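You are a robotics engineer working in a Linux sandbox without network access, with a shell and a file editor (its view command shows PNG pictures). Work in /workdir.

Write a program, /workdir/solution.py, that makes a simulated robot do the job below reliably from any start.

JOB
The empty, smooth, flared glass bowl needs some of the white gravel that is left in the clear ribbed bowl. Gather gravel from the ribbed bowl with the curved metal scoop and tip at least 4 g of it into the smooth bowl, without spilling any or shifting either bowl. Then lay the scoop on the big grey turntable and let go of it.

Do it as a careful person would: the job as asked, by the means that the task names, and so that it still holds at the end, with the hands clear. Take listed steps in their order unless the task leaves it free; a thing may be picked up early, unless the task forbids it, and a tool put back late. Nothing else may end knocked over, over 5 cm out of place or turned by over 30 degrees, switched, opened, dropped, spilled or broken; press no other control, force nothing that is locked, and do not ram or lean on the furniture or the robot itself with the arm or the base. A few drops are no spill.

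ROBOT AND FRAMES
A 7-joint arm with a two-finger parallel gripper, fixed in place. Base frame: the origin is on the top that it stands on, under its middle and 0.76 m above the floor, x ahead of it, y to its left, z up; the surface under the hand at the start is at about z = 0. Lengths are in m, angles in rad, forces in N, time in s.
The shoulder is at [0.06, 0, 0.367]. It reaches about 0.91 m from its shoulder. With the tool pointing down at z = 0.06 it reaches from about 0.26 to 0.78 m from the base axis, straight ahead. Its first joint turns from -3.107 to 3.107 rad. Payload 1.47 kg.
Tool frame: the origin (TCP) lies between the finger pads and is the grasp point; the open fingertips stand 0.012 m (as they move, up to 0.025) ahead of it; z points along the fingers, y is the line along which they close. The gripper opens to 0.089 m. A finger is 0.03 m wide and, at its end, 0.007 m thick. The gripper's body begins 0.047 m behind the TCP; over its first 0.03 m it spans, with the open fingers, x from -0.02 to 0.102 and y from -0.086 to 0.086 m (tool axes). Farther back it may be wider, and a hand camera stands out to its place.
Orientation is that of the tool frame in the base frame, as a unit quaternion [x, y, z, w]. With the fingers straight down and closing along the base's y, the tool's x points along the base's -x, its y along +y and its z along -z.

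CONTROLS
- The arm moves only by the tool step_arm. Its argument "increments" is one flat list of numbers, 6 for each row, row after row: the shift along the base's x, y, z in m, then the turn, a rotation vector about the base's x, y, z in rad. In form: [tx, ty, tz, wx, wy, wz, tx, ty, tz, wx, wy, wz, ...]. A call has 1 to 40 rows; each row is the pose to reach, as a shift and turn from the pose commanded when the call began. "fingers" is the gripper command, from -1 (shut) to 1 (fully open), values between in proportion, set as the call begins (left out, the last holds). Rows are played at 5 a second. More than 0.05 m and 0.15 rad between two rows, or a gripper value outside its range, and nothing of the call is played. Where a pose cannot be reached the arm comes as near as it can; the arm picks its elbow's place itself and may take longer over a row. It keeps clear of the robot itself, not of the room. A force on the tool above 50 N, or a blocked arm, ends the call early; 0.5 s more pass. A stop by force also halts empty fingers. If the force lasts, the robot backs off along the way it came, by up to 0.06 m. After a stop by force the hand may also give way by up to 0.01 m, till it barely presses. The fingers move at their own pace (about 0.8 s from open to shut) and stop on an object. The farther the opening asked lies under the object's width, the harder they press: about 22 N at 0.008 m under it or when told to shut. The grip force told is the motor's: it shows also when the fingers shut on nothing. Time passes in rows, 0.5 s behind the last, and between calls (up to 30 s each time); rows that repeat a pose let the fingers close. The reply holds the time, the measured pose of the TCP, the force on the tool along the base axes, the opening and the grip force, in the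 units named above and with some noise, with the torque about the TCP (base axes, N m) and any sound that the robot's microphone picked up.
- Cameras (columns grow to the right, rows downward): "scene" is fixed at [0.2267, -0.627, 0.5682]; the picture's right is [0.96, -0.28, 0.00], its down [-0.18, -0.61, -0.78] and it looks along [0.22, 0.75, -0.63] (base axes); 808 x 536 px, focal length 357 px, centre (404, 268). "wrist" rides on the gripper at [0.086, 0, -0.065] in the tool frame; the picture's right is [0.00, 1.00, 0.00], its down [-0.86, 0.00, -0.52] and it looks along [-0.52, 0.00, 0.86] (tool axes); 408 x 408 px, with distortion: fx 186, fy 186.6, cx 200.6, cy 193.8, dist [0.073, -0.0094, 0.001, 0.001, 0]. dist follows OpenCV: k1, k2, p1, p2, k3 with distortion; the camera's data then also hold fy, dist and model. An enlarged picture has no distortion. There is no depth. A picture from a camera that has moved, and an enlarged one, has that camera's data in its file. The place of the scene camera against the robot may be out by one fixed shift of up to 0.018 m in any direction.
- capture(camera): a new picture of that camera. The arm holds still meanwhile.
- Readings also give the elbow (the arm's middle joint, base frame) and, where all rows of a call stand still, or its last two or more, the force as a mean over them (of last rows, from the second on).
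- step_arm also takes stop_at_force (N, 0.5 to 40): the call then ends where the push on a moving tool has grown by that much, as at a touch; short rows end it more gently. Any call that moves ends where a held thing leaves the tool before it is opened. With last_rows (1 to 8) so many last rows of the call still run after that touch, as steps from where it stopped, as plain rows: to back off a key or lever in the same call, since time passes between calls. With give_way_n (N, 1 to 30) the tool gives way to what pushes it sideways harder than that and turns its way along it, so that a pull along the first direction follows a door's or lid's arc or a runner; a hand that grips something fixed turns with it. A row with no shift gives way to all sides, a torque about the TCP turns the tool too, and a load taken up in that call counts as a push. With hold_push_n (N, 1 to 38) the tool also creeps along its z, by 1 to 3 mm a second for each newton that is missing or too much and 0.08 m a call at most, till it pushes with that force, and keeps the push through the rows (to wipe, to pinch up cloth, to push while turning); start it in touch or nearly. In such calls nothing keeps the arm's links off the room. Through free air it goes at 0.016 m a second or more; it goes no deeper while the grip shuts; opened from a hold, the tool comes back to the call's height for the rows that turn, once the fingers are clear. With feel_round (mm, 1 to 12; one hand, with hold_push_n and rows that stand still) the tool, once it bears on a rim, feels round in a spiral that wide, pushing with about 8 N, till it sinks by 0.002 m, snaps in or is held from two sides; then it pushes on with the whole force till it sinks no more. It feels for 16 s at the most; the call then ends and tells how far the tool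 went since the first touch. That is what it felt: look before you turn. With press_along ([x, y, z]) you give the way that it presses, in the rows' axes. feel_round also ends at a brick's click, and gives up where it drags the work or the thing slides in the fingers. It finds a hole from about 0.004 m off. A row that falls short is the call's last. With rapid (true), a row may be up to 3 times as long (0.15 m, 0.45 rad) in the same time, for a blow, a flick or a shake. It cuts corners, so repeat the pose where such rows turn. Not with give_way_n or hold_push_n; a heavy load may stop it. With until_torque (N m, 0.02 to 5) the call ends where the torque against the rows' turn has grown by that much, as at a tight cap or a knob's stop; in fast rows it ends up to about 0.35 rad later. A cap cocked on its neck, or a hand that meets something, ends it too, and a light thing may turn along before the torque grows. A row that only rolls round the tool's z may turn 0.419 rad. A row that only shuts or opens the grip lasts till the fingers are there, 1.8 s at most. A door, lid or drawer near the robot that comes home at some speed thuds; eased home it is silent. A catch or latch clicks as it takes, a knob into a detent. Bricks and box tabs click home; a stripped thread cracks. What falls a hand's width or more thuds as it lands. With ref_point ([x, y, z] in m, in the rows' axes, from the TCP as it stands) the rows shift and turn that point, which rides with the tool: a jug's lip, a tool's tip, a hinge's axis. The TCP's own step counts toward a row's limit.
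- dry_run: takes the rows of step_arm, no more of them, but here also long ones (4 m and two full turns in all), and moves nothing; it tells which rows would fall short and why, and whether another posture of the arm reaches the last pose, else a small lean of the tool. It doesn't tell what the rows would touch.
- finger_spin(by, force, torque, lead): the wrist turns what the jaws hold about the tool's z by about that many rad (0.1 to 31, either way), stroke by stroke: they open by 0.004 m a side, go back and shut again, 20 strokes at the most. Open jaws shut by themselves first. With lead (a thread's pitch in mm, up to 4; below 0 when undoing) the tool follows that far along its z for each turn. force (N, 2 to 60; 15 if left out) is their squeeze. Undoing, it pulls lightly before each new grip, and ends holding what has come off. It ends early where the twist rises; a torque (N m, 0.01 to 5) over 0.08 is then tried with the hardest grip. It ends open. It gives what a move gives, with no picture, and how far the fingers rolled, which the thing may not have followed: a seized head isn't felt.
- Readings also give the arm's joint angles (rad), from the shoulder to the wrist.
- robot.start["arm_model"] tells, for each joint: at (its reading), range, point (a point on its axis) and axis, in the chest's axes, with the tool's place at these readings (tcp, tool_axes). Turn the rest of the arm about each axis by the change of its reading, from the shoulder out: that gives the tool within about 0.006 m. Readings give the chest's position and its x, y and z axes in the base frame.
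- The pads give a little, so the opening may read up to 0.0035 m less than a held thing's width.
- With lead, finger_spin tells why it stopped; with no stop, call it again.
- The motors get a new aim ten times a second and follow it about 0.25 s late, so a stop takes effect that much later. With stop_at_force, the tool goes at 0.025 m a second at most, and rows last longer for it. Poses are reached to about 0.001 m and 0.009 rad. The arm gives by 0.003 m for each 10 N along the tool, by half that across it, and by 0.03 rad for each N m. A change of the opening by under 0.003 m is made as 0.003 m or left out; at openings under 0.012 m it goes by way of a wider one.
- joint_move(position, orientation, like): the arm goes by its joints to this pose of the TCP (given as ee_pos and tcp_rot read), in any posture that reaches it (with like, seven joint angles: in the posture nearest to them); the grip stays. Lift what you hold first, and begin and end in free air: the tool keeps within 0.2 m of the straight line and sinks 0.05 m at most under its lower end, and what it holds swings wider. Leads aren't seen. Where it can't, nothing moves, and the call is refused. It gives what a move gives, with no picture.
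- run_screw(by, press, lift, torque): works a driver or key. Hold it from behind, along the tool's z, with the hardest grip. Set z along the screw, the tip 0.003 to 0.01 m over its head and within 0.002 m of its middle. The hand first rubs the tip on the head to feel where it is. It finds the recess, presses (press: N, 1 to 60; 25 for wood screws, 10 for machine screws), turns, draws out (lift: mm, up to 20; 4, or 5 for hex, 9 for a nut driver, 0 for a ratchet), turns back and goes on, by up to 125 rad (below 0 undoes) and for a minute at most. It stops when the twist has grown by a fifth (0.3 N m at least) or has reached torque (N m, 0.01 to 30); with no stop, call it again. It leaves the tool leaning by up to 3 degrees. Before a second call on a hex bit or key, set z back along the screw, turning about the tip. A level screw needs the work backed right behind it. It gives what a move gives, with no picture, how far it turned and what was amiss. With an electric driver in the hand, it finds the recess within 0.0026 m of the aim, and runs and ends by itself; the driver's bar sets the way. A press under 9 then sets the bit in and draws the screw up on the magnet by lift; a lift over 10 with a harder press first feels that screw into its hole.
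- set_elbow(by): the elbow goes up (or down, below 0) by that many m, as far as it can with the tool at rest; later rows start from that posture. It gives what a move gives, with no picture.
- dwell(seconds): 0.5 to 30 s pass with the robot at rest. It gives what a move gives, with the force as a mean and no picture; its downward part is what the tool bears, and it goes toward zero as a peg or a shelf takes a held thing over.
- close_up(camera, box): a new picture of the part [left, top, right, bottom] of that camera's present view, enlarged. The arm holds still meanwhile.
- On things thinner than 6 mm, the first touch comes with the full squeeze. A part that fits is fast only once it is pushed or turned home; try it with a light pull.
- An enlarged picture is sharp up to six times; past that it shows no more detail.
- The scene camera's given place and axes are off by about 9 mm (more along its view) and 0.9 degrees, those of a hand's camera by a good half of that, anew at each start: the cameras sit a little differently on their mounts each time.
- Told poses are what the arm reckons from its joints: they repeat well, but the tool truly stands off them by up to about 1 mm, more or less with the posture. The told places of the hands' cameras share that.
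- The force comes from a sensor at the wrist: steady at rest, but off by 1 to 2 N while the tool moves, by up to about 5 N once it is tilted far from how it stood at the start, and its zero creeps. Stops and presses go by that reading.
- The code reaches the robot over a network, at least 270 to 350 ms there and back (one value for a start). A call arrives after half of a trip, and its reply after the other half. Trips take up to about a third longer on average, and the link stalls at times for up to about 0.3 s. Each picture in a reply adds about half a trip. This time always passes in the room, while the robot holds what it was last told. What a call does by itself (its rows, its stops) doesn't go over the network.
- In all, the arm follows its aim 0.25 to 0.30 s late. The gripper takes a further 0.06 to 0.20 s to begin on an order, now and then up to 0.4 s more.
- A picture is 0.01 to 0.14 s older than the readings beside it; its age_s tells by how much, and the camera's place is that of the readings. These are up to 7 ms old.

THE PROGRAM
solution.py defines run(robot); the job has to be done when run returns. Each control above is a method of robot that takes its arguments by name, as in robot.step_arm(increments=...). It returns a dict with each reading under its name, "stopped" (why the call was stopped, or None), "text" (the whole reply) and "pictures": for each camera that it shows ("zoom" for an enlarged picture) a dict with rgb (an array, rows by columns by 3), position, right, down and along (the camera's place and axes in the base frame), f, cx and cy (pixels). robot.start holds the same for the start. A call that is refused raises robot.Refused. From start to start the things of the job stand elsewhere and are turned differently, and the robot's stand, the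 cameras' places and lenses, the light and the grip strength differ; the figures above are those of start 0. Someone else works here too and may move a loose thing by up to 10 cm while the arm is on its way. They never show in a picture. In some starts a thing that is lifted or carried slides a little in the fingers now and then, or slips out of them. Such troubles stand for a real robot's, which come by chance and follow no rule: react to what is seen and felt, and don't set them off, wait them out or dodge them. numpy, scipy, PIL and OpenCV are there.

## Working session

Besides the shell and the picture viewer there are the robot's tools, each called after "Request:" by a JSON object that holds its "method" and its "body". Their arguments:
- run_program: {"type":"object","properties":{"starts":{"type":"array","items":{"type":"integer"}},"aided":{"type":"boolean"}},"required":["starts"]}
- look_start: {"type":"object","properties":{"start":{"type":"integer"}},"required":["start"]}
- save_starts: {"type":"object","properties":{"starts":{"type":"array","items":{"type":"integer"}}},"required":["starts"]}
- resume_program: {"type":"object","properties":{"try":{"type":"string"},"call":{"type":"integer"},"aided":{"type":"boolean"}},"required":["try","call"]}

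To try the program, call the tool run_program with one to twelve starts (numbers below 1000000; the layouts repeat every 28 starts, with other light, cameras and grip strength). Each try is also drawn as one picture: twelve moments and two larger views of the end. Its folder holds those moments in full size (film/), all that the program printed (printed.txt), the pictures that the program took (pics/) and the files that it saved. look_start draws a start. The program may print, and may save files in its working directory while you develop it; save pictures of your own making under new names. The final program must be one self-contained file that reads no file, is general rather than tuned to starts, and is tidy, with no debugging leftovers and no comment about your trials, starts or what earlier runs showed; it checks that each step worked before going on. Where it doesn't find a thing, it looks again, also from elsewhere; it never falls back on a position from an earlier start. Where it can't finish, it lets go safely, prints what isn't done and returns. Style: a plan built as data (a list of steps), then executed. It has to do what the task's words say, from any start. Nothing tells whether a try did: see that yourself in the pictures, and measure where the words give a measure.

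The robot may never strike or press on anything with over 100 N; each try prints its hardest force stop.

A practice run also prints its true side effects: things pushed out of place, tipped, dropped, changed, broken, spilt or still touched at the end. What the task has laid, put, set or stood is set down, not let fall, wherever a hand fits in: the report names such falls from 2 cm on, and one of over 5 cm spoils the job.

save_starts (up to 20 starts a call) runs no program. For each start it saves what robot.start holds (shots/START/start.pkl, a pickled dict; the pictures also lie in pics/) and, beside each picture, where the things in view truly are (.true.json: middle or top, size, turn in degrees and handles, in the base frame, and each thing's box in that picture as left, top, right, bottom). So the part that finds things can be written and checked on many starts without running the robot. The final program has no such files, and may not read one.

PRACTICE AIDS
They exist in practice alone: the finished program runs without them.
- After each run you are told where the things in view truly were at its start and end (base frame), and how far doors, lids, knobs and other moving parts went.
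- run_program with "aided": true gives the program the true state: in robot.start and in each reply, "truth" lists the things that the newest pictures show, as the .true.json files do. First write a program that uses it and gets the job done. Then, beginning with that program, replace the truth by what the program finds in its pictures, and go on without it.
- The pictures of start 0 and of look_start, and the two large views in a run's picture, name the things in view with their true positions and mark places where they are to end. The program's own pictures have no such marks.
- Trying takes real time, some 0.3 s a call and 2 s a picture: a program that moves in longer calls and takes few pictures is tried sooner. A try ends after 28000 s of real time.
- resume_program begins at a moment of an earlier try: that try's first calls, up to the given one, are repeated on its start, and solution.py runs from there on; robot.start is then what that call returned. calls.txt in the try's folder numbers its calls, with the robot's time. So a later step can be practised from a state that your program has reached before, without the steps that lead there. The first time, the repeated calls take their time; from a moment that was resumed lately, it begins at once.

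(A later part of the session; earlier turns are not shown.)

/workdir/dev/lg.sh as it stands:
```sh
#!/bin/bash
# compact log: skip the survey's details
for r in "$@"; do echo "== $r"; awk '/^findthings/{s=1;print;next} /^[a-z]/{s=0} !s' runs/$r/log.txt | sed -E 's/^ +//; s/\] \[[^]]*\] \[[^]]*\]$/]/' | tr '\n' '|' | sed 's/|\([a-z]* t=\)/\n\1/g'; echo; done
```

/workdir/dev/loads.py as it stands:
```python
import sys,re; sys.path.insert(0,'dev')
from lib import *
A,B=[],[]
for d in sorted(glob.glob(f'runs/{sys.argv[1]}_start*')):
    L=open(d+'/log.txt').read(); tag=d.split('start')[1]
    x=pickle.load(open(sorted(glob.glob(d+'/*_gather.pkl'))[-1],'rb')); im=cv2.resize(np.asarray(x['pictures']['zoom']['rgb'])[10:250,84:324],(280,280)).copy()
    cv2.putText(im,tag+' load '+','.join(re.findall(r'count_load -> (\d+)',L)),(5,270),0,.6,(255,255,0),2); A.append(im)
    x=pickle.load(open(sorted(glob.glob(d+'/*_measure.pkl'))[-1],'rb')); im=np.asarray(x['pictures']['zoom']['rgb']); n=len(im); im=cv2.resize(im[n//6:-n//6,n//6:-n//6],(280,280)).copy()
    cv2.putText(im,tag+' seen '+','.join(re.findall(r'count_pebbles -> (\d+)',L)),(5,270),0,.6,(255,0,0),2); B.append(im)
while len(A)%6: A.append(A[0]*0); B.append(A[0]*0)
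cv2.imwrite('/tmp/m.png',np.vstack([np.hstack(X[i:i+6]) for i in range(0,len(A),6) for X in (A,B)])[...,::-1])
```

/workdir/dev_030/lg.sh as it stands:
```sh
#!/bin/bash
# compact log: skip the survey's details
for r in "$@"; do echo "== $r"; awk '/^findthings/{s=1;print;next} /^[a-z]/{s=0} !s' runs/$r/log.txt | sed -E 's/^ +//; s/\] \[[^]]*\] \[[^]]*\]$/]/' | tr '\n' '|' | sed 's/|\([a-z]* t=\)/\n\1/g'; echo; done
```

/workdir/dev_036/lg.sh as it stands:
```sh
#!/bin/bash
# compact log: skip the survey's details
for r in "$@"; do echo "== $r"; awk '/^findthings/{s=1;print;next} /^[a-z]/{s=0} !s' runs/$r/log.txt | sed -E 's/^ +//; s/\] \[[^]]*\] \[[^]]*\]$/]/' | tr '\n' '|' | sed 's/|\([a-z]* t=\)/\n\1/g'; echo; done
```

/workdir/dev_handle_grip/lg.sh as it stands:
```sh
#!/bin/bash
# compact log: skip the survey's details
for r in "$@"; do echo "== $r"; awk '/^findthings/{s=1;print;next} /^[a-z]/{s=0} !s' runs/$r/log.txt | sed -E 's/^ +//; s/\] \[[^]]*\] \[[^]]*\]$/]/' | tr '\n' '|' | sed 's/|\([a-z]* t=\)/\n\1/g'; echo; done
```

Request:
{"method": "run_program", "body": {"starts": [425,426,427,429,431,432,433,434,435,436,437,438]}}

```text
start 425: the program ran to its end; ended at 105 s after 50 calls; force stops 0; side effects: none; picture: runs/048_start425/film.png
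truly, at the start (base frame, m): metal scoop middle [0.631, 0.029, 0.021], turned 150.0 degrees; ribbed bowl middle [0.215, 0.407, 0.044], turned -149.0 degrees; flared bowl middle [0.522, 0.29, 0.047], turned -116.0 degrees; turntable top [0.792, 0.278, 0.027], turned 0.0 degrees
truly, at the end (base frame, m): metal scoop middle [0.789, 0.277, 0.047], turned -179.0 degrees; ribbed bowl middle [0.215, 0.407, 0.044], turned -148.0 degrees; flared bowl middle [0.522, 0.29, 0.047], turned -116.0 degrees; turntable top [0.792, 0.278, 0.027], turned 0.0 degrees; turntable plate middle [0.792, 0.278, 0.022], turned to -0.0 degrees (shut 0.0, open 360.0); loaded glue stick middle [0.666, 0.532, 0.092], slid to 0.03 (shut 0.0, open 0.1); glue gun middle [0.647, 0.513, 0.031], turned 45.0 degrees; glue gun trigger middle [0.649, 0.515, 0.038], turned to -0.0 degrees (shut 0.0, open 18.0); wire stand middle [0.629, 0.494, 0.015], turned to -0.0 degrees (shut 0.0, open 60.0); sheet of paper middle [0.59, 0.489, 0.003], its own corners [[0.468, 0.452, 0.016], [0.572, 0.361, 0.001], [0.715, 0.523, 0.001], [0.612, 0.613, 0.018]], 100% lying open; round wooden plaque middle [1.0, 0.2, 0.006], turned 20.0 degrees; outlet switch middle [1.06, 0.322, 0.039], turned to 14.0 degrees (shut -14.0, open 14.0); glue gun plug middle [1.06, 0.4, 0.041], turned 0.0 degrees; glue gun cord middle [0.877, 0.553, 0.011]
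truly, parts that move: gold can trigger turns from 0 (shut) to 17 (open) degrees: -0 at the start, -0 to -0 on the way, -0 at the end; loaded glue stick slides from 0 (shut) to 100 (open) mm: 30 at the start, 30 to 30 on the way, 30 at the end; wire stand turns from 0 (shut) to 60 (open) degrees: -0 at the start, -0 to -0 on the way, -0 at the end; glue gun trigger turns from 0 (shut) to 18 (open) degrees: -0 at the start, -0 to -0 on the way, -0 at the end; turntable plate turns from 0 (shut) to 360 (open) degrees: 0 at the start, 0 to 0.1 on the way, -0 at the end; outlet switch turns from -14 (shut) to 14 (open) degrees: 14 at the start, 14 to 14 on the way, 14 at the end
Done: about 8 g of gravel show in the smooth bowl, and the scoop lies on the turntable.

start 426: the program ran to its end; ended at 120 s after 57 calls; force stops 0; side effects: none; picture: runs/048_start426/film.png
truly, at the start (base frame, m): metal scoop middle [0.504, -0.462, 0.021], turned -108.0 degrees; ribbed bowl middle [0.347, 0.038, 0.044], turned -167.0 degrees; flared bowl middle [0.569, -0.155, 0.047], turned 15.0 degrees; turntable top [0.757, -0.363, 0.027], turned -45.0 degrees; black can trigger middle [0.586, 0.319, 0.201], turned to -0.0 degrees (shut 0.0, open 17.0); black spray paint can middle [0.608, 0.297, 0.114], turned -45.0 degrees; gold can trigger middle [0.712, 0.265, 0.201], turned to -0.0 degrees (shut 0.0, open 17.0); gold spray paint can middle [0.742, 0.262, 0.114], turned -5.0 degrees; small clay pot middle [0.576, 0.421, 0.04], turned -45.0 degrees
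truly, at the end (base frame, m): metal scoop middle [0.758, -0.368, 0.048], turned 136.0 degrees; ribbed bowl middle [0.347, 0.038, 0.044], turned -167.0 degrees; flared bowl middle [0.569, -0.155, 0.047], turned 15.0 degrees; turntable top [0.757, -0.363, 0.027], turned -45.0 degrees; turntable plate middle [0.757, -0.363, 0.022], turned to 0.1 degrees (shut 0.0, open 360.0); loaded glue stick middle [0.847, -0.094, 0.092], slid to 0.03 (shut 0.0, open 0.1); glue gun middle [0.82, -0.095, 0.031], turned 0.0 degrees; wire stand middle [0.794, -0.095, 0.015], turned to -0.0 degrees (shut 0.0, open 60.0); sheet of paper middle [0.763, -0.072, 0.003], its own corners [[0.651, -0.011, 0.016], [0.66, -0.149, 0.001], [0.875, -0.135, 0.001], [0.866, 0.001, 0.018]], 100% lying open; round wooden plaque middle [0.849, -0.565, 0.006], turned -25.0 degrees; outlet switch middle [0.978, -0.522, 0.039], turned to 14.0 degrees (shut -14.0, open 14.0); glue gun cord middle [1.011, -0.229, 0.011]; glue gun plug middle [1.033, -0.466, 0.041], turned -45.0 degrees
truly, parts that move: black can trigger turns from 0 (shut) to 17 (open) degrees: -0 at the start, -0 to -0 on the way, -0 at the end; gold can trigger turns from 0 (shut) to 17 (open) degrees: -0 at the start, -0 to -0 on the way, -0 at the end; turntable plate turns from 0 (shut) to 360 (open) degrees: 0 at the start, 0 to 0.2 on the way, 0.1 at the end; wire stand turns from 0 (shut) to 60 (open) degrees: -0 at the start, -0 to -0 on the way, -0 at the end; loaded glue stick slides from 0 (shut) to 100 (open) mm: 30 at the start, 30 to 30 on the way, 30 at the end; outlet switch turns from -14 (shut) to 14 (open) degrees: 14 at the start, 14 to 14 on the way, 14 at the end
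Could not turn the scoop to the hand: the scoop has moved.
Done: about 10 g of gravel show in the smooth bowl, and the scoop lies on the turntable.

start 427: the program ran to its end; ended at 100 s after 47 calls; force stops 0; side effects: none; picture: runs/048_start427/film.png
truly, at the start (base frame, m): metal scoop middle [0.34, -0.364, 0.021], turned 30.0 degrees; ribbed bowl middle [0.317, 0.19, 0.044], turned 168.0 degrees; flared bowl middle [0.493, -0.044, 0.047], turned 49.0 degrees; turntable top [0.686, -0.292, 0.027], turned -45.0 degrees; sheet of paper middle [0.692, -0.001, 0.003], its own corners [[0.58, 0.059, 0.016], [0.589, -0.078, 0.001], [0.804, -0.064, 0.001], [0.796, 0.072, 0.018]], 100% lying open; gold can trigger middle [0.641, 0.335, 0.201], turned to -0.0 degrees (shut 0.0, open 17.0); loaded glue stick middle [0.776, -0.024, 0.092], slid to 0.03 (shut 0.0, open 0.1); wire stand middle [0.723, -0.024, 0.015], turned to -0.0 degrees (shut 0.0, open 60.0); glue gun middle [0.75, -0.024, 0.031], turned 0.0 degrees; glue gun trigger middle [0.752, -0.024, 0.038], turned to -0.0 degrees (shut 0.0, open 18.0); black can trigger middle [0.516, 0.39, 0.201], turned to -0.0 degrees (shut 0.0, open 17.0); black spray paint can middle [0.537, 0.368, 0.114], turned -45.0 degrees; gold spray paint can middle [0.672, 0.333, 0.114], turned -5.0 degrees; large wooden ball middle [0.758, 0.214, 0.017], turned -45.0 degrees; large wooden ball middle [0.777, 0.192, 0.017], turned -179.0 degrees; large wooden ball middle [0.796, 0.17, 0.017], turned 47.0 degrees
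truly, at the end (base frame, m): metal scoop middle [0.694, -0.288, 0.047], turned 120.0 degrees; ribbed bowl middle [0.317, 0.19, 0.044], turned 168.0 degrees; flared bowl middle [0.493, -0.044, 0.047], turned 49.0 degrees; turntable top [0.686, -0.292, 0.027], turned -45.0 degrees; turntable plate middle [0.686, -0.292, 0.022], turned to -0.4 degrees (shut 0.0, open 360.0); loaded glue stick middle [0.776, -0.024, 0.092], slid to 0.03 (shut 0.0, open 0.1); glue gun middle [0.75, -0.024, 0.031], turned 0.0 degrees; glue gun trigger middle [0.752, -0.024, 0.038], turned to -0.0 degrees (shut 0.0, open 18.0); wire stand middle [0.723, -0.024, 0.015], turned to -0.0 degrees (shut 0.0, open 60.0); sheet of paper middle [0.692, -0.001, 0.003], its own corners [[0.58, 0.059, 0.016], [0.589, -0.078, 0.001], [0.804, -0.064, 0.001], [0.796, 0.072, 0.018]], 100% lying open; glue gun cord middle [0.941, -0.158, 0.011]; outlet switch middle [0.907, -0.451, 0.039], turned to 14.0 degrees (shut -14.0, open 14.0); glue gun plug middle [0.962, -0.396, 0.041], turned -45.0 degrees; round wooden plaque middle [0.778, -0.495, 0.006], turned -25.0 degrees
truly, parts that move: gold can trigger turns from 0 (shut) to 17 (open) degrees: -0 at the start, -0 to -0 on the way, -0 at the end; loaded glue stick slides from 0 (shut) to 100 (open) mm: 30 at the start, 30 to 30 on the way, 30 at the end; wire stand turns from 0 (shut) to 60 (open) degrees: -0 at the start, -0 to -0 on the way, -0 at the end; glue gun trigger turns from 0 (shut) to 18 (open) degrees: -0 at the start, -0 to -0 on the way, -0 at the end; black can trigger turns from 0 (shut) to 17 (open) degrees: -0 at the start, -0 to -0 on the way, -0 at the end; turntable plate turns from 0 (shut) to 360 (open) degrees: 0 at the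 start, -0.4 to 0 on the way, -0.4 at the end; outlet switch turns from -14 (shut) to 14 (open) degrees: 14 at the start, 14 to 14 on the way, 14 at the end
Done: about 14 g of gravel show in the smooth bowl, and the scoop lies on the turntable.

start 429: the program ran to its end; ended at 129 s after 60 calls; force stops 0; side effects: none; picture: runs/048_start429/film.png
truly, at the start (base frame, m): metal scoop middle [0.654, -0.031, 0.021], turned -21.0 degrees; ribbed bowl middle [0.191, 0.333, 0.044], turned 77.0 degrees; flared bowl middle [0.474, 0.241, 0.047], turned 24.0 degrees; turntable top [0.792, 0.278, 0.027], turned 0.0 degrees
truly, at the end (base frame, m): metal scoop middle [0.794, 0.285, 0.047], turned -180.0 degrees; ribbed bowl middle [0.191, 0.333, 0.044], turned 77.0 degrees; flared bowl middle [0.474, 0.241, 0.047], turned 24.0 degrees; turntable top [0.792, 0.278, 0.027], turned -2.0 degrees; turntable plate middle [0.792, 0.278, 0.022], turned to -1.7 degrees (shut 0.0, open 360.0); loaded glue stick middle [0.666, 0.532, 0.092], slid to 0.03 (shut 0.0, open 0.1); glue gun middle [0.647, 0.513, 0.031], turned 45.0 degrees; glue gun trigger middle [0.649, 0.515, 0.038], turned to -0.0 degrees (shut 0.0, open 18.0); wire stand middle [0.629, 0.494, 0.015], turned to -0.0 degrees (shut 0.0, open 60.0); sheet of paper middle [0.59, 0.489, 0.003], its own corners [[0.468, 0.452, 0.016], [0.572, 0.361, 0.001], [0.715, 0.523, 0.001], [0.612, 0.613, 0.018]], 100% lying open; round wooden plaque middle [1.0, 0.2, 0.006], turned 20.0 degrees; outlet switch middle [1.06, 0.322, 0.039], turned to 14.0 degrees (shut -14.0, open 14.0); glue gun cord middle [0.877, 0.553, 0.011]; glue gun plug middle [1.06, 0.4, 0.041], turned 0.0 degrees
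truly, parts that move: black can trigger turns from 0 (shut) to 17 (open) degrees: -0 at the start, -0 to -0 on the way, -0 at the end; gold can trigger turns from 0 (shut) to 17 (open) degrees: -0 at the start, -0 to -0 on the way, -0 at the end; loaded glue stick slides from 0 (shut) to 100 (open) mm: 30 at the start, 30 to 30 on the way, 30 at the end; glue gun trigger turns from 0 (shut) to 18 (open) degrees: -0 at the start, -0 to -0 on the way, -0 at the end; wire stand turns from 0 (shut) to 60 (open) degrees: -0 at the start, -0 to -0 on the way, -0 at the end; turntable plate turns from 0 (shut) to 360 (open) degrees: 0 at the start, -1.7 to 0 on the way, -1.7 at the end; outlet switch turns from -14 (shut) to 14 (open) degrees: 14 at the start, 14 to 14 on the way, 14 at the end
Done: about 14 g of gravel show in the smooth bowl, and the scoop lies on the turntable.

start 431: the program ran to its end; ended at 224 s after 109 calls; force stops 0; side effects: none; picture: runs/048_start431/film.png
truly, at the start (base frame, m): metal scoop middle [0.318, -0.006, 0.021], turned 134.0 degrees; ribbed bowl middle [0.852, -0.288, 0.044], turned 180.0 degrees; flared bowl middle [0.619, -0.272, 0.047], turned -108.0 degrees; turntable top [0.308, -0.278, 0.027], turned 180.0 degrees; turntable plate middle [0.308, -0.278, 0.022], turned to 0.0 degrees (shut 0.0, open 360.0)
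truly, at the end (base frame, m): metal scoop middle [0.313, -0.294, 0.047], turned 60.0 degrees; ribbed bowl middle [0.852, -0.288, 0.044], turned 180.0 degrees; flared bowl middle [0.619, -0.272, 0.047], turned -108.0 degrees; turntable top [0.308, -0.278, 0.027], turned -180.0 degrees; turntable plate middle [0.308, -0.278, 0.022], turned to 0.2 degrees (shut 0.0, open 360.0); loaded glue stick middle [0.434, -0.532, 0.092], slid to 0.03 (shut 0.0, open 0.1); glue gun middle [0.453, -0.513, 0.031], turned -135.0 degrees; glue gun trigger middle [0.451, -0.515, 0.038], turned to -0.0 degrees (shut 0.0, open 18.0); wire stand middle [0.471, -0.495, 0.015], turned to -0.0 degrees (shut 0.0, open 60.0); round wooden plaque middle [0.1, -0.2, 0.006], turned -160.0 degrees; sheet of paper middle [0.51, -0.489, 0.003], its own corners [[0.631, -0.452, 0.016], [0.528, -0.361, 0.001], [0.385, -0.523, 0.001], [0.488, -0.613, 0.018]], 100% lying open; outlet switch middle [0.039, -0.322, 0.039], turned to 14.0 degrees (shut -14.0, open 14.0); glue gun plug middle [0.04, -0.4, 0.041], turned 180.0 degrees
truly, parts that move: turntable plate turns from 0 (shut) to 360 (open) degrees: 0 at the start, 0 to 0.3 on the way, 0.2 at the end; outlet switch turns from -14 (shut) to 14 (open) degrees: 14 at the start, 14 to 14 on the way, 14 at the end; wire stand turns from 0 (shut) to 60 (open) degrees: -0 at the start, -0 to -0 on the way, -0 at the end; glue gun trigger turns from 0 (shut) to 18 (open) degrees: -0 at the start, -0 to -0 on the way, -0 at the end; loaded glue stick slides from 0 (shut) to 100 (open) mm: 30 at the start, 30 to 30 on the way, 30 at the end
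Could not turn the scoop to the hand: the scoop has moved.
Could not take the scoop: the scoop has left the fingers.
Could not take the scoop: the scoop has left the fingers.
Done: about 9 g of gravel show in the smooth bowl, and the scoop lies on the turntable.

start 432: the program ran to its end; ended at 117 s after 56 calls; force stops 0; side effects: none; picture: runs/048_start432/film.png
truly, at the start (base frame, m): metal scoop middle [0.369, 0.043, 0.021], turned 161.0 degrees; ribbed bowl middle [0.796, -0.269, 0.044], turned -178.0 degrees; flared bowl middle [0.54, -0.261, 0.047], turned 170.0 degrees; turntable top [0.308, -0.278, 0.027], turned 180.0 degrees
truly, at the end (base frame, m): metal scoop middle [0.312, -0.283, 0.047], turned 45.0 degrees; ribbed bowl middle [0.796, -0.269, 0.044], turned -178.0 degrees; flared bowl middle [0.54, -0.261, 0.047], turned 170.0 degrees; turntable top [0.308, -0.278, 0.027], turned 180.0 degrees; turntable plate middle [0.308, -0.278, 0.022], turned to -0.1 degrees (shut 0.0, open 360.0); loaded glue stick middle [0.434, -0.532, 0.092], slid to 0.03 (shut 0.0, open 0.1); round wooden plaque middle [0.1, -0.2, 0.006], turned -160.0 degrees; glue gun middle [0.453, -0.513, 0.031], turned -135.0 degrees; glue gun trigger middle [0.451, -0.515, 0.038], turned to -0.0 degrees (shut 0.0, open 18.0); outlet switch middle [0.039, -0.322, 0.039], turned to 14.0 degrees (shut -14.0, open 14.0); wire stand middle [0.471, -0.495, 0.015], turned to -0.0 degrees (shut 0.0, open 60.0); glue gun plug middle [0.04, -0.4, 0.041], turned 180.0 degrees; sheet of paper middle [0.51, -0.489, 0.003], its own corners [[0.631, -0.452, 0.016], [0.528, -0.361, 0.001], [0.385, -0.523, 0.001], [0.488, -0.613, 0.018]], 100% lying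 open
truly, parts that move: turntable plate turns from 0 (shut) to 360 (open) degrees: 0 at the start, -0.1 to 0 on the way, -0.1 at the end; wire stand turns from 0 (shut) to 60 (open) degrees: -0 at the start, -0 to -0 on the way, -0 at the end; loaded glue stick slides from 0 (shut) to 100 (open) mm: 30 at the start, 30 to 30 on the way, 30 at the end; outlet switch turns from -14 (shut) to 14 (open) degrees: 14 at the start, 14 to 14 on the way, 14 at the end; glue gun trigger turns from 0 (shut) to 18 (open) degrees: -0 at the start, -0 to -0 on the way, -0 at the end
Done: about 9 g of gravel show in the smooth bowl, and the scoop lies on the turntable.

start 433: the program ran to its end; ended at 114 s after 50 calls; force stops 0; side effects: none; picture: runs/048_start433/film.png
truly, at the start (base frame, m): metal scoop middle [0.521, 0.014, 0.021], turned 138.0 degrees; ribbed bowl middle [0.13, 0.416, 0.044], turned -6.0 degrees; flared bowl middle [0.41, 0.24, 0.047], turned 0.0 degrees; turntable top [0.742, 0.228, 0.027], turned 0.0 degrees; sheet of paper middle [0.54, 0.439, 0.003], its own corners [[0.418, 0.402, 0.016], [0.522, 0.311, 0.001], [0.665, 0.473, 0.001], [0.562, 0.563, 0.018]], 100% lying open; wire stand middle [0.579, 0.444, 0.015], turned to -0.0 degrees (shut 0.0, open 60.0); loaded glue stick middle [0.616, 0.482, 0.092], slid to 0.03 (shut 0.0, open 0.1); glue gun middle [0.597, 0.463, 0.031], turned 45.0 degrees; glue gun trigger middle [0.599, 0.465, 0.038], turned to -0.0 degrees (shut 0.0, open 18.0); black spray paint can middle [0.17, 0.59, 0.114], turned 0.0 degrees; gold spray paint can middle [0.29, 0.66, 0.114], turned 40.0 degrees
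truly, at the end (base frame, m): metal scoop middle [0.734, 0.234, 0.047], turned -105.0 degrees; ribbed bowl middle [0.13, 0.416, 0.044], turned -6.0 degrees; flared bowl middle [0.41, 0.24, 0.047], turned 0.0 degrees; turntable top [0.742, 0.228, 0.027], turned 0.0 degrees; turntable plate middle [0.742, 0.228, 0.022], turned to 0.1 degrees (shut 0.0, open 360.0); loaded glue stick middle [0.616, 0.482, 0.092], slid to 0.03 (shut 0.0, open 0.1); round wooden plaque middle [0.95, 0.15, 0.006], turned 20.0 degrees; glue gun middle [0.597, 0.463, 0.031], turned 45.0 degrees; glue gun trigger middle [0.599, 0.465, 0.038], turned to -0.0 degrees (shut 0.0, open 18.0); outlet switch middle [1.01, 0.272, 0.039], turned to 14.0 degrees (shut -14.0, open 14.0); wire stand middle [0.579, 0.444, 0.015], turned to -0.0 degrees (shut 0.0, open 60.0); glue gun plug middle [1.01, 0.35, 0.041], turned 0.0 degrees; sheet of paper middle [0.54, 0.439, 0.003], its own corners [[0.418, 0.402, 0.016], [0.522, 0.311, 0.001], [0.665, 0.473, 0.001], [0.562, 0.563, 0.018]], 100% lying open
truly, parts that move: wire stand turns from 0 (shut) to 60 (open) degrees: -0 at the start, -0 to -0 on the way, -0 at the end; loaded glue stick slides from 0 (shut) to 100 (open) mm: 30 at the start, 30 to 30 on the way, 30 at the end; glue gun trigger turns from 0 (shut) to 18 (open) degrees: -0 at the start, -0 to -0 on the way, -0 at the end; gold can trigger turns from 0 (shut) to 17 (open) degrees: -0 at the start, -0 to -0 on the way, -0 at the end; turntable plate turns from 0 (shut) to 360 (open) degrees: 0 at the start, 0 to 0.1 on the way, 0.1 at the end; black can trigger turns from 0 (shut) to 17 (open) degrees: -0 at the start, -0 to -0 on the way, -0 at the end; outlet switch turns from -14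 (shut) to 14 (open) degrees: 14 at the start, 14 to 14 on the way, 14 at the end
Done: about 12 g of gravel show in the smooth bowl, and the scoop lies on the turntable.

start 434: the program ran to its end; ended at 140 s after 68 calls; force stops 0; side effects: none; picture: runs/048_start434/film.png
truly, at the start (base frame, m): metal scoop middle [0.621, 0.001, 0.021], turned 5.0 degrees; ribbed bowl middle [0.197, 0.343, 0.044], turned 95.0 degrees; flared bowl middle [0.468, 0.362, 0.047], turned -128.0 degrees; turntable top [0.842, 0.278, 0.027], turned 0.0 degrees; black spray paint can middle [0.27, 0.64, 0.114], turned 0.0 degrees; bag of wooden balls middle [-0.084, 0.322, 0.007], its own corners [[-0.042, 0.253, 0.006], [-0.004, 0.317, 0.004], [-0.125, 0.39, 0.007], [-0.163, 0.326, 0.008]], 96% lying open
truly, at the end (base frame, m): metal scoop middle [0.836, 0.287, 0.047], turned -151.0 degrees; ribbed bowl middle [0.197, 0.343, 0.044], turned 95.0 degrees; flared bowl middle [0.468, 0.362, 0.047], turned -128.0 degrees; turntable top [0.842, 0.278, 0.027], turned 0.0 degrees; turntable plate middle [0.842, 0.278, 0.022], turned to -0.0 degrees (shut 0.0, open 360.0); loaded glue stick middle [0.716, 0.532, 0.092], slid to 0.03 (shut 0.0, open 0.1); glue gun middle [0.697, 0.513, 0.031], turned 45.0 degrees; glue gun trigger middle [0.699, 0.515, 0.038], turned to -0.0 degrees (shut 0.0, open 18.0); wire stand middle [0.679, 0.494, 0.015], turned to -0.0 degrees (shut 0.0, open 60.0); round wooden plaque middle [1.05, 0.2, 0.006], turned 20.0 degrees; sheet of paper middle [0.64, 0.489, 0.003], its own corners [[0.518, 0.452, 0.016], [0.622, 0.361, 0.001], [0.765, 0.523, 0.001], [0.662, 0.613, 0.018]], 100% lying open; outlet switch middle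 [1.11, 0.322, 0.039], turned to 14.0 degrees (shut -14.0, open 14.0); glue gun plug middle [1.11, 0.4, 0.041], turned 0.0 degrees
truly, parts that move: black can trigger turns from 0 (shut) to 17 (open) degrees: -0 at the start, -0 to -0 on the way, -0 at the end; gold can trigger turns from 0 (shut) to 17 (open) degrees: -0 at the start, -0 to -0 on the way, -0 at the end; wire stand turns from 0 (shut) to 60 (open) degrees: -0 at the start, -0 to -0 on the way, -0 at the end; loaded glue stick slides from 0 (shut) to 100 (open) mm: 30 at the start, 30 to 30 on the way, 30 at the end; glue gun trigger turns from 0 (shut) to 18 (open) degrees: -0 at the start, -0 to -0 on the way, -0 at the end; turntable plate turns from 0 (shut) to 360 (open) degrees: 0 at the start, 0 to 0 on the way, -0 at the end; outlet switch turns from -14 (shut) to 14 (open) degrees: 14 at the start, 14 to 14 on the way, 14 at the end
Done: about 9 g of gravel show in the smooth bowl, and the scoop lies on the turntable.

start 435: the program ran to its end; ended at 100 s after 47 calls; force stops 0; side effects: none; picture: runs/048_start435/film.png
truly, at the start (base frame, m): metal scoop middle [0.485, 0.051, 0.021], turned -66.0 degrees; ribbed bowl middle [0.173, 0.322, 0.044], turned 14.0 degrees; flared bowl middle [0.46, 0.29, 0.047], turned 0.0 degrees; turntable top [0.792, 0.278, 0.027], turned 0.0 degrees
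truly, at the end (base frame, m): metal scoop middle [0.788, 0.286, 0.047], turned -166.0 degrees; ribbed bowl middle [0.173, 0.322, 0.044], turned 14.0 degrees; flared bowl middle [0.46, 0.29, 0.047], turned 0.0 degrees; turntable top [0.792, 0.278, 0.027], turned 0.0 degrees; turntable plate middle [0.792, 0.278, 0.022], turned to 0.0 degrees (shut 0.0, open 360.0); loaded glue stick middle [0.666, 0.532, 0.092], slid to 0.03 (shut 0.0, open 0.1); glue gun middle [0.647, 0.513, 0.031], turned 45.0 degrees; glue gun trigger middle [0.649, 0.515, 0.038], turned to -0.0 degrees (shut 0.0, open 18.0); wire stand middle [0.629, 0.494, 0.015], turned to -0.0 degrees (shut 0.0, open 60.0); sheet of paper middle [0.59, 0.489, 0.003], its own corners [[0.468, 0.452, 0.016], [0.572, 0.361, 0.001], [0.715, 0.523, 0.001], [0.612, 0.613, 0.018]], 100% lying open; round wooden plaque middle [1.0, 0.2, 0.006], turned 20.0 degrees; outlet switch middle [1.06, 0.322, 0.039], turned to 14.0 degrees (shut -14.0, open 14.0); glue gun cord middle [0.877, 0.553, 0.011]; glue gun plug middle [1.06, 0.4, 0.041], turned 0.0 degrees
truly, parts that move: black can trigger turns from 0 (shut) to 17 (open) degrees: -0 at the start, -0 to -0 on the way, -0 at the end; gold can trigger turns from 0 (shut) to 17 (open) degrees: -0 at the start, -0 to -0 on the way, -0 at the end; turntable plate turns from 0 (shut) to 360 (open) degrees: 0 at the start, -0.2 to 0 on the way, 0 at the end; wire stand turns from 0 (shut) to 60 (open) degrees: -0 at the start, -0 to -0 on the way, -0 at the end; glue gun trigger turns from 0 (shut) to 18 (open) degrees: -0 at the start, -0 to -0 on the way, -0 at the end; loaded glue stick slides from 0 (shut) to 100 (open) mm: 30 at the start, 30 to 30 on the way,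 30 at the end; outlet switch turns from -14 (shut) to 14 (open) degrees: 14 at the start, 14 to 14 on the way, 14 at the end
Done: about 6 g of gravel show in the smooth bowl, and the scoop lies on the turntable.

start 436: the program ran to its end; ended at 106 s after 53 calls; force stops 0; side effects: none; picture: runs/048_start436/film.png
truly, at the start (base frame, m): metal scoop middle [0.453, -0.007, 0.021], turned 6.0 degrees; ribbed bowl middle [0.09, 0.334, 0.044], turned 144.0 degrees; flared bowl middle [0.404, 0.247, 0.047], turned 11.0 degrees; turntable top [0.742, 0.278, 0.027], turned 0.0 degrees; turntable plate middle [0.742, 0.278, 0.022], turned to 0.0 degrees (shut 0.0, open 360.0)
truly, at the end (base frame, m): metal scoop middle [0.734, 0.279, 0.047], turned -136.0 degrees; ribbed bowl middle [0.09, 0.334, 0.044], turned 144.0 degrees; flared bowl middle [0.404, 0.247, 0.047], turned 11.0 degrees; turntable top [0.742, 0.278, 0.027], turned 0.0 degrees; turntable plate middle [0.742, 0.278, 0.022], turned to -0.3 degrees (shut 0.0, open 360.0); loaded glue stick middle [0.616, 0.532, 0.092], slid to 0.03 (shut 0.0, open 0.1); round wooden plaque middle [0.95, 0.2, 0.006], turned 20.0 degrees; glue gun middle [0.597, 0.513, 0.031], turned 45.0 degrees; glue gun trigger middle [0.599, 0.515, 0.038], turned to -0.0 degrees (shut 0.0, open 18.0); outlet switch middle [1.01, 0.322, 0.039], turned to 14.0 degrees (shut -14.0, open 14.0); wire stand middle [0.579, 0.494, 0.015], turned to -0.0 degrees (shut 0.0, open 60.0); glue gun plug middle [1.01, 0.4, 0.041], turned 0.0 degrees; sheet of paper middle [0.54, 0.489, 0.003], its own corners [[0.418, 0.452, 0.016], [0.522, 0.361, 0.001], [0.665, 0.523, 0.001], [0.562, 0.613, 0.018]],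 100% lying open
truly, parts that move: turntable plate turns from 0 (shut) to 360 (open) degrees: 0 at the start, -0.3 to 0 on the way, -0.3 at the end; gold can trigger turns from 0 (shut) to 17 (open) degrees: -0 at the start, -0 to -0 on the way, -0 at the end; loaded glue stick slides from 0 (shut) to 100 (open) mm: 30 at the start, 30 to 30 on the way, 30 at the end; wire stand turns from 0 (shut) to 60 (open) degrees: -0 at the start, -0 to -0 on the way, -0 at the end; outlet switch turns from -14 (shut) to 14 (open) degrees: 14 at the start, 14 to 14 on the way, 14 at the end; glue gun trigger turns from 0 (shut) to 18 (open) degrees: -0 at the start, -0 to -0 on the way, -0 at the end
Done: about 13 g of gravel show in the smooth bowl, and the scoop lies on the turntable.

start 437: the program ran to its end; ended at 70 s after 34 calls; force stops 0; side effects: none; picture: runs/048_start437/film.png
truly, at the start (base frame, m): metal scoop middle [0.281, 0.345, 0.021], turned 67.0 degrees; ribbed bowl middle [0.815, 0.417, 0.044], turned 143.0 degrees; flared bowl middle [0.633, 0.22, 0.047], turned -6.0 degrees; turntable top [0.414, 0.021, 0.027], turned -135.0 degrees; turntable plate middle [0.414, 0.021, 0.022], turned to 0.0 degrees (shut 0.0, open 360.0); loaded glue stick middle [0.683, -0.069, 0.092], slid to 0.03 (shut 0.0, open 0.1); glue gun middle [0.683, -0.042, 0.031], turned -90.0 degrees; glue gun trigger middle [0.683, -0.045, 0.038], turned to -0.0 degrees (shut 0.0, open 18.0); wire stand middle [0.683, -0.016, 0.015], turned to -0.0 degrees (shut 0.0, open 60.0); sheet of paper middle [0.706, 0.015, 0.003], its own corners [[0.766, 0.127, 0.016], [0.629, 0.118, 0.001], [0.642, -0.097, 0.001], [0.779, -0.089, 0.018]], 100%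 lying open; glue gun cord middle [0.549, -0.233, 0.011]; round wooden plaque middle [0.212, -0.071, 0.006], turned -115.0 degrees; outlet switch middle [0.256, -0.2, 0.039], turned to 14.0 degrees (shut -14.0, open 14.0); glue gun plug middle [0.311, -0.254, 0.041], turned -135.0 degrees
truly, at the end (base frame, m): metal scoop middle [0.422, 0.024, 0.047], turned 60.0 degrees; ribbed bowl middle [0.815, 0.417, 0.044], turned 143.0 degrees; flared bowl middle [0.633, 0.22, 0.047], turned -6.0 degrees; turntable top [0.414, 0.021, 0.027], turned -135.0 degrees; turntable plate middle [0.414, 0.021, 0.022], turned to 0.2 degrees (shut 0.0, open 360.0); round wooden plaque middle [0.212, -0.071, 0.006], turned -115.0 degrees; glue gun middle [0.683, -0.042, 0.031], turned -90.0 degrees; glue gun trigger middle [0.683, -0.045, 0.038], turned to -0.0 degrees (shut 0.0, open 18.0); outlet switch middle [0.256, -0.2, 0.039], turned to 14.0 degrees (shut -14.0, open 14.0); wire stand middle [0.683, -0.016, 0.015], turned to -0.0 degrees (shut 0.0, open 60.0); glue gun plug middle [0.311, -0.254, 0.041], turned -135.0 degrees; glue gun cord middle [0.549, -0.233, 0.011]; sheet of paper middle [0.706, 0.015, 0.003], its own corners [[0.766, 0.127, 0.016], [0.629, 0.118, 0.001], [0.642, -0.097, 0.001], [0.779, -0.089, 0.018]], 100% lying open; sanding block middle [0.113, -0.163, 0.015], turned -60.0 degrees
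truly, parts that move: turntable plate turns from 0 (shut) to 360 (open) degrees: 0 at the start, 0 to 0.3 on the way, 0.2 at the end; loaded glue stick slides from 0 (shut) to 100 (open) mm: 30 at the start, 30 to 30 on the way, 30 at the end; glue gun trigger turns from 0 (shut) to 18 (open) degrees: -0 at the start, -0 to -0 on the way, -0 at the end; wire stand turns from 0 (shut) to 60 (open) degrees: -0 at the start, -0 to -0 on the way, -0 at the end; outlet switch turns from -14 (shut) to 14 (open) degrees: 14 at the start, 14 to 14 on the way, 14 at the end; desk fan vanes turns from 0 (shut) to 180 (open) degrees: 0 at the start, 0 to 0 on the way, 0 at the end
Could not bring the scoop to the ribbed bowl: there is no clear way.
Could not bring the scoop to the ribbed bowl: there is no clear way.
Could not bring the scoop to the ribbed bowl: there is no clear way.
Could not bring the scoop to the ribbed bowl: there is no clear way.
Could not bring the scoop to the ribbed bowl: there is no clear way.
Not done: only about 0 g of gravel were seen in the smooth bowl.

start 438: the program ran to its end; ended at 107 s after 48 calls; force stops 0; side effects: none; picture: runs/048_start438/film.png
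truly, at the start (base frame, m): metal scoop middle [0.486, 0.075, 0.021], turned -152.0 degrees; ribbed bowl middle [0.211, 0.338, 0.044], turned 34.0 degrees; flared bowl middle [0.467, 0.267, 0.047], turned 178.0 degrees; turntable top [0.792, 0.278, 0.027], turned 0.0 degrees; sheet of paper middle [0.59, 0.489, 0.003], its own corners [[0.468, 0.452, 0.016], [0.572, 0.361, 0.001], [0.715, 0.523, 0.001], [0.612, 0.613, 0.018]], 100% lying open; wire stand middle [0.629, 0.494, 0.015], turned to -0.0 degrees (shut 0.0, open 60.0); loaded glue stick middle [0.666, 0.532, 0.092], slid to 0.03 (shut 0.0, open 0.1); glue gun middle [0.647, 0.513, 0.031], turned 45.0 degrees; glue gun trigger middle [0.649, 0.515, 0.038], turned to -0.0 degrees (shut 0.0, open 18.0); turntable plate middle [0.792, 0.278, 0.022], turned to 0.0 degrees (shut 0.0, open 360.0)
truly, at the end (base frame, m): metal scoop middle [0.787, 0.275, 0.047], turned -135.0 degrees; ribbed bowl middle [0.211, 0.338, 0.044], turned 34.0 degrees; flared bowl middle [0.467, 0.267, 0.047], turned 178.0 degrees; turntable top [0.792, 0.278, 0.027], turned 0.0 degrees; turntable plate middle [0.792, 0.278, 0.022], turned to -0.5 degrees (shut 0.0, open 360.0); loaded glue stick middle [0.666, 0.532, 0.092], slid to 0.03 (shut 0.0, open 0.1); round wooden plaque middle [1.0, 0.2, 0.006], turned 20.0 degrees; glue gun middle [0.647, 0.513, 0.031], turned 45.0 degrees; glue gun trigger middle [0.649, 0.515, 0.038], turned to -0.0 degrees (shut 0.0, open 18.0); outlet switch middle [1.06, 0.322, 0.039], turned to 14.0 degrees (shut -14.0, open 14.0); wire stand middle [0.629, 0.494, 0.015], turned to -0.0 degrees (shut 0.0, open 60.0); glue gun plug middle [1.06, 0.4, 0.041], turned 0.0 degrees; sheet of paper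 middle [0.59, 0.489, 0.003], its own corners [[0.468, 0.452, 0.016], [0.572, 0.361, 0.001], [0.715, 0.523, 0.001], [0.612, 0.613, 0.018]], 100% lying open
truly, parts that move: wire stand turns from 0 (shut) to 60 (open) degrees: -0 at the start, -0 to -0 on the way, -0 at the end; loaded glue stick slides from 0 (shut) to 100 (open) mm: 30 at the start, 30 to 30 on the way, 30 at the end; glue gun trigger turns from 0 (shut) to 18 (open) degrees: -0 at the start, -0 to -0 on the way, -0 at the end; turntable plate turns from 0 (shut) to 360 (open) degrees: 0 at the start, -0.5 to 0 on the way, -0.5 at the end; black can trigger turns from 0 (shut) to 17 (open) degrees: -0 at the start, -0 to -0 on the way, -0 at the end; gold can trigger turns from 0 (shut) to 17 (open) degrees: -0 at the start, -0 to -0 on the way, -0 at the end; outlet switch turns from -14 (shut) to 14 (open) degrees: 14 at the start, 14 to 14 on the way, 14 at the end
Done: about 17 g of gravel show in the smooth bowl, and the scoop lies on the turntable.
```

```bash
cd /workdir; cat runs/048_start437/log.txt | cut -c1-220; python3 dev/loads.py 048 2>&1 | tail -2;  dev/lg.sh 048_start435 048_start434 048_start431 | cut -c1-420
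```

```text
findthings t=0.0
      #2 ribbed r0.60 [[0.819 0.421] a0.78 v1.00 g0.061] [[0.428 0.049] a0.68 v0.82 g0.005] [[0.814 0.374] a0.49 v1.00 g0.050]
      #3 ribbed r0.04 [[0.821 0.421] a0.92 v1.00 g0.186]
      #3 turnta r0.60 [[0.863 0.451] a0.74 v1.00 g0.045] [[0.416 0.026] a0.67 v0.79 g0.005] [[0.851 0.399] a0.50 v1.00 g0.056]
      #4 turnta r0.04 [[0.417 0.027] a0.89 v0.81 g0.004] [[ 0.395 -0.001] a0.23 v0.74 g0.004]
      #4 smooth r0.60 [[0.639 0.223] a0.79 v1.00] [[0.781 0.387] a0.59 v1.00] [[0.836 0.435] a0.50 v1.00]
      #5 smooth r0.04 [[0.638 0.223] a0.99 v1.00]
      #5 scoop r0.60 [[ 0.299  0.334  4.179 -0.411] a0.55 v0.66] [[ 0.272  0.251  1.308 -0.836] a0.53 v0.78]
      #6 scoop r0.60 [[ 0.208 -0.617  0.624 -0.156] a0.50 v0.81] [[ 0.364 -0.175  2.214  0.08 ] a0.43 v1.00] [[0.153 0.125 1.558 0.004] a0.41 v1.00]
      #7 scoop r0.60 [[ 0.281  0.349  4.314 -0.139] a0.66 v0.93] [[0.102 0.146 3.147 0.418] a0.48 v0.81] [[ 0.3    0.387  1.306 -0.258] a0.44 v1.00]
      #8 scoop r0.04 [[ 0.281  0.35   4.299 -0.191] a0.87 v0.96]
presentscoop t=28.0
takescoop t=28.0
      route ease 0.81 [[246.0, 0.0, 9.0]]
      #9 scoop r0.13 [[ 0.28   0.343  4.316 -0.183] a0.83 v1.00] [[0.33  0.459 1.192 0.052] a0.69 v0.48] [[ 0.338  0.364  1.195 -0.229] a0.62 v0.56]
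      #10 scoop r0.13 [[ 0.281  0.343  4.289 -0.134] a0.86 v0.87] [[ 0.323  0.37   1.189 -0.248] a0.71 v0.51] [[0.295 0.383 1.174 0.354] a0.62 v0.62]
      close [] 0.0744
      #11 slide [-1.9 -0.7 -2.8  0.6 -1.7] a0.82 gap 0.0744
bringscoop t=52.4
Could not bring the scoop to the ribbed bowl: there is no clear way.
bringscoop t=54.4
Could not bring the scoop to the ribbed bowl: there is no clear way.
bringscoop t=56.2
Could not bring the scoop to the ribbed bowl: there is no clear way.
bringscoop t=58.1
Could not bring the scoop to the ribbed bowl: there is no clear way.
bringscoop t=58.1
Could not bring the scoop to the ribbed bowl: there is no clear way.
layscoop t=58.1
      route ease 1.00 [[-120.0, 0.0, 0.0]]
      #12 slide [-1.9 -1.  -2.7  0.8 -1.6] a0.89 gap 0.0744
      #12 turnta r0.13 [[0.414 0.018] a0.58 v0.46 gnan] [[0.461 0.004] a0.34 v0.25 gnan] [[0.351 0.056] a0.32 v0.24 g0.005]
   stop: row 6: the force on the tool changed by [0.3, -0.5, 0.4] z 0.0584 scoopz 0 t 66.6
Not done: only about 0 g of gravel were seen in the smooth bowl.
end t= 70.3
                       ~~~~~~~~~~~~~~~~~~~~~~~~~~~~~~~~~~~~^^^^
IndexError: list index out of range
== 048_start435
findthings t=0.0
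presentscoop t=23.2
takescoop t=23.2|route ease 0.92 [[115.0, -0.0, 9.0], [145.0, -4.0, 0.0], [145.0, 55.0, 0.0]]|#9 scoop r0.13 [[ 0.485  0.055  1.994 -0.167] a0.87 v0.91] [[0.565 0.019 1.85  0.327] a0.69 v0.53] [[0.53  0.027 5.127 0.967] a0.58 v0.67]|#10 scoop r0.13 [[ 0.486  0.054  2.01  -0.226] a0.89 v0.85] [[ 0.475  0.003  5.137 -0.077] a0.63 v0.49] [[0.535 0.029 5.167 0.35 ] a0.63 v0.59]|close [] 0.074|#11 slide [-0.4  0.1 -1.2 -0
bringscoop t=47.9|route ease 0.92 [[144.0, -4.0, 0.0], [144.0, 55.0, 0.0], [84.0, -18.0, 0.0], [80.0, 20.0, -35.0]]|#12 slide [-1.2 -0.1 -1.7 -1.2  0.6] a0.80 gap 0.074|#12 ribbed r0.13 [[0.174 0.321] a0.84 v0.72 gnan] [[0.124 0.417] a0.37 v0.75 gnan] [[0.126 0.37 ] a0.30 v0.72 gnan]
gather t=50.9|route ease 0.87 [[144.0, -4.0, 0.0], [144.0, 55.0, 0.0], [84.0, -18.0, 0.0], [79.0, 20.0, -35.0]]|#13 slide [-2.  -0.5  0.6  0.3 -1.7] a0.72 gap 0.074|count_load -> 4
tip t=64.5|route ease 0.11 [[65.0, -18.0, 0.0], [60.0, 33.0, -23.0]]|#14 slide [-1.5 -0.6  0.7  0.4 -1.8] a0.86 gap 0.074|#14 smooth r0.13 [[0.461 0.292] a0.81 v0.46] [[0.507 0.388] a0.37 v0.38] [[0.422 0.331] a0.29 v0.46]|#15 slide [-1.5 -0.7  1.4  0.4 -1.6] a0.81 gap 0.074|count_load -> 0
measure t=79.0|#16 slide [-1.6 -0.6  1.2  0.5 -1.4] a0.92 gap 0.074|#16 smooth r0.13 [[0.459 0.29 ] a0.97 v0.50] [[0.496 0.402] a0.41 v0.53] [[0.578 0.266] a0.21 v0.19]|count_pebbles -> 7
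layscoop t=82.9|route ease 0.97 [[15.0, 0.0, 0.0]]|#18 slide [-2.  -0.3  0.8  0.1 -1.6] a0.89 gap 0.074|#18 turnta r0.13 [[0.793 0.28 ] a0.71 v0.40 gnan] [[0.81  0.183] a0.44 v0.20 g0.006] [[0.808 0.252] a0.42 v0.34 gnan]|stop: row 6: the force on the tool changed by [0.1, 0.0, 0.5] z 0.0554 scoopz 0 t 93.0
checkscoop t=96.9|#19 scoop r0.13 [[0.79  0.283 0.195 0.593] a0.73 v1.00] [[ 0.883  0.307  3.605 -0.88 ] a0.54 v1.00] [[ 0.789  0.316  6.152 -0.265] a0.53 v1.00]|Done: about 6 g of gravel show in the smooth bowl, and the scoop lies on the turntable.
end t= 98.9|
== 048_start434
findthings t=0.0
presentscoop t=22.3|#9 scoop r0.13 [[ 0.622  0.004  3.254 -0.187] a0.89 v1.00] [[0.658 0.038 0.072 0.35 ] a0.57 v0.76] [[0.663 0.008 0.146 0.067] a0.53 v0.75]|#10 scoop r0.13 [[ 0.622  0.004  3.252 -0.188] a0.87 v1.00] [[0.742 0.015 0.004 1.447] a0.69 v0.51] [[ 0.668 -0.021  0.132  0.011] a0.52 v0.72]|close [2] 0.0733
takescoop t=51.8|route ease 0.48 [[246.0, 0.0, 9.0], [336.0, -4.0, 0.0], [336.0, 55.0, 0.0]]|#11 scoop r0.13 [[ 0.583  0.023  4.286 -0.146] a0.92 v0.90] [[ 0.588  0.132  1.053 -0.241] a0.70 v0.48] [[ 0.597  0.06   1.086 -0.385] a0.69 v0.66]|#12 scoop r0.13 [[ 0.583  0.022  4.28  -0.176] a0.93 v0.84] [[ 0.6    0.059  1.074 -0.343] a0.70 v0.59] [[ 0.629  0.045  1.098 -0.085] a0.69 v0.46]|close [] 0.0739|#13 slide [ 0.4
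bringscoop t=73.8|route ease 1.04 [[150.0, -4.0, 0.0], [150.0, 66.0, 0.0], [90.0, -18.0, 0.0], [85.0, 20.0, -35.0]]|#14 slide [-0.6 -0.2 -2.2 -0.8  0.6] a0.81 gap 0.0739|#14 ribbed r0.13 [[0.198 0.344] a0.86 v0.75 gnan] [[0.211 0.298] a0.34 v0.39 gnan] [[0.069 0.319] a0.29 v0.81 g0.022]
gather t=87.5|route ease 0.96 [[149.0, -4.0, 0.0], [149.0, 66.0, 0.0], [89.0, -18.0, 0.0], [85.0, 20.0, -35.0]]|#15 slide [-1.5  0.4  0.  -1.3 -0.3] a0.71 gap 0.0739|count_load -> 8
tip t=101.4|route ease 0.99 [[89.0, -18.0, 0.0], [85.0, 20.0, -35.0]]|#16 slide [-1.5 -0.5  0.6 -0.3 -1.4] a0.77 gap 0.0739|#16 smooth r0.13 [[0.47  0.364] a0.70 v0.47] [[0.52  0.454] a0.37 v0.38] [[0.38  0.313] a0.19 v0.29]|#17 slide [-1.1 -0.9  1.1  0.2  0. ] a0.82 gap 0.0739|count_load -> 0
layscoop t=114.9|route ease 0.36 [[30.0, 0.0, 0.0]]|#18 slide [-1.8 -0.5  0.5  0.4 -2.5] a0.81 gap 0.0739|#18 turnta r0.13 [[0.842 0.279] a0.69 v0.42 gnan] [[0.862 0.238] a0.33 v0.25 gnan] [[0.818 0.321] a0.25 v0.31 gnan]|stop: row 6: the force on the tool changed by [0.3, 2.4, 0.3] z 0.0559 scoopz 0 t 126.0
measure t=129.7|#19 smooth r0.13 [[0.466 0.362] a0.93 v1.00] [[0.588 0.341] a0.16 v1.00] [[0.413 0.386] a0.16 v1.00]|count_pebbles -> 11
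checkscoop t=133.8|#21 scoop r0.13 [[0.838 0.285 0.457 0.599] a0.73 v1.00] [[0.896 0.36  3.572 0.984] a0.54 v1.00] [[0.917 0.32  3.44  0.379] a0.47 v1.00]|Done: about 9 g of gravel show in the smooth bowl, and the scoop lies on the turntable.
end t= 139.5|
== 048_start431
findthings t=0.0
presentscoop t=19.0|#10 scoop r0.13 [[ 0.321 -0.011  5.495 -0.185] a0.85 v1.00] [[ 0.364 -0.095  2.504 -0.246] a0.58 v0.76] [[0.268 0.001 2.33  0.146] a0.48 v1.00]|#11 scoop r0.13 [[ 0.278 -0.053  5.526  0.197] a0.76 v0.82] [[ 0.421  0.061  5.752 -0.549] a0.53 v0.34] [[ 0.355 -0.116  2.482 -0.307] a0.48 v0.51]|Could not turn the scoop to the hand: the scoop has moved.
findthings t=42.2
presentscoop t=45.7|#14 scoop r0.13 [[ 0.278 -0.052  5.53   0.164] a0.84 v1.00] [[ 0.36  -0.141  5.477  1.333] a0.74 v0.56] [[ 0.342 -0.111  2.394 -0.149] a0.53 v0.78]|#15 scoop r0.13 [[ 0.279 -0.053  5.531  0.172] a0.80 v1.00] [[ 0.34  -0.112  2.351 -0.245] a0.48 v0.76] [[ 0.164 -0.111  5.911  0.374] a0.41 v0.52]|close [0] 0.0736
takescoop t=74.7|route ease 0.51 [[277.0, 0.0, 9.0], [307.0, -4.0, 0.0], [307.0, 48.0, -51.0]]|#16 scoop r0.13 [[ 0.35  -0.012  4.852  0.155] a0.86 v0.89] [[ 0.363  0.031  1.615 -0.989] a0.63 v0.65] [[0.3   0.024 1.753 0.401] a0.59 v0.55]|#17 scoop r0.13 [[ 0.351 -0.012  4.847  0.096] a0.88 v0.85] [[0.316 0.023 1.665 0.565] a0.65 v0.52] [[ 0.382  0.035  1.652 -0.585] a0.62 v0.54]|close [] 0.0744|#18 slide [-2.1  0.3 
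findthings t=101.9
presentscoop t=108.0
takescoop t=108.0|route ease 1.05 [[278.0, 0.0, 9.0]]|#21 scoop r0.13 [[ 0.355 -0.033  4.863 -0.196] a0.92 v0.89] [[ 0.387  0.011  1.603 -0.115] a0.53 v0.58] [[0.304 0.004 1.695 0.025] a0.50 v0.53]|#22 scoop r0.13 [[ 0.355 -0.033  4.866 -0.204] a0.91 v0.84] [[ 0.381  0.014  1.686 -0.287] a0.62 v0.49] [[0.315 0.005 1.741 0.36 ] a0.51 v0.56]|close [] 0.0744|#23 slide [-2.3 -0.2 -1.  -0.6 -1.2] a0.87 gap 0.0744|stop: ro
findthings t=138.2
presentscoop t=141.1
takescoop t=141.1|route ease 1.30 [[281.0, 0.0, 9.0]]|#26 scoop r0.13 [[ 0.351 -0.05   4.9    0.159] a0.93 v0.89] [[ 0.372 -0.004  1.763 -1.12 ] a0.63 v0.65] [[ 0.37  -0.129  2.079 -0.408] a0.51 v1.00]|#27 scoop r0.13 [[ 0.351 -0.05   4.888  0.178] a0.92 v0.85] [[ 0.343 -0.01   1.593 -0.779] a0.64 v0.59] [[ 0.312 -0.016  1.793  0.562] a0.60 v0.51]|close [] 0.0744|#28 slide [-3.2  0.6 -2.5 -0.1  0.9] a0.91 gap 0.0744
bringscoop t=162.7|route ease 0.68 [[15.0, -4.0, 0.0], [15.0, 48.0, 51.0], [15.0, -18.0, 0.0], [15.0, 33.0, 23.0]]|#29 slide [ 1.2  0.4 -5.5  0.1  1.5] a0.89 gap 0.0741|#29 ribbed r0.13 [[ 0.854 -0.288] a0.89 v0.69 gnan] [[ 0.905 -0.278] a0.27 v0.71 gnan] [[ 0.91  -0.423] a0.19 v0.54 g0.003]
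gather t=171.7|route ease 0.73 [[15.0, -4.0, 0.0], [15.0, 48.0, 51.0], [15.0, -18.0, 0.0], [15.0, 33.0, 23.0]]|#30 slide [ 4.4  0.1 -2.2  0.5 -0. ] a0.89 gap 0.0741|count_load -> 9
tip t=185.9|route ease 0.85 [[15.0, -18.0, 0.0], [15.0, 33.0, 23.0]]|#31 slide [ 5.3  0.1 -2.4 -0.2  2.1] a0.82 gap 0.0741|#31 smooth r0.13 [[ 0.622 -0.267] a0.85 v0.33] [[ 0.557 -0.215] a0.39 v0.26] [[ 0.565 -0.352] a0.38 v0.35]|#32 slide [ 7.9  0.2 -3.8  0.5 -0.1] a0.92 gap 0.0736|count_load -> 0
layscoop t=200.4|route ease 1.00 [[-120.0, 0.0, 0.0]]|#33 slide [18.6 -0.1 -4.   0.8 -0.2] a0.82 gap 0.0728|#33 turnta r0.13 [[ 0.305 -0.281] a0.77 v0.40 gnan] [[ 0.217 -0.285] a0.39 v0.32 g0.011] [[ 0.285 -0.248] a0.35 v0.26 gnan]|stop: row 6: the force on the tool changed by [0.4, 0.5, -0.4] z 0.0571 scoopz 0 t 210.6
measure t=215.1|#34 smooth r0.13 [[ 0.619 -0.277] a0.95 v1.00] [[ 0.642 -0.326] a0.26 v1.00] [[ 0.559 -0.27 ] a0.19 v1.00]|count_pebbles -> 11
checkscoop t=219.2|#36 scoop r0.13 [[ 0.307 -0.297  4.184 -0.194] a0.77 v1.00] [[ 0.224 -0.388  0.214  1.208] a0.67 v1.00] [[ 0.276 -0.38   1.292 -0.061] a0.51 v1.00]|Done: about 9 g of gravel show in the smooth bowl, and the scoop lies on the turntable.
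end t= 223.6|
```

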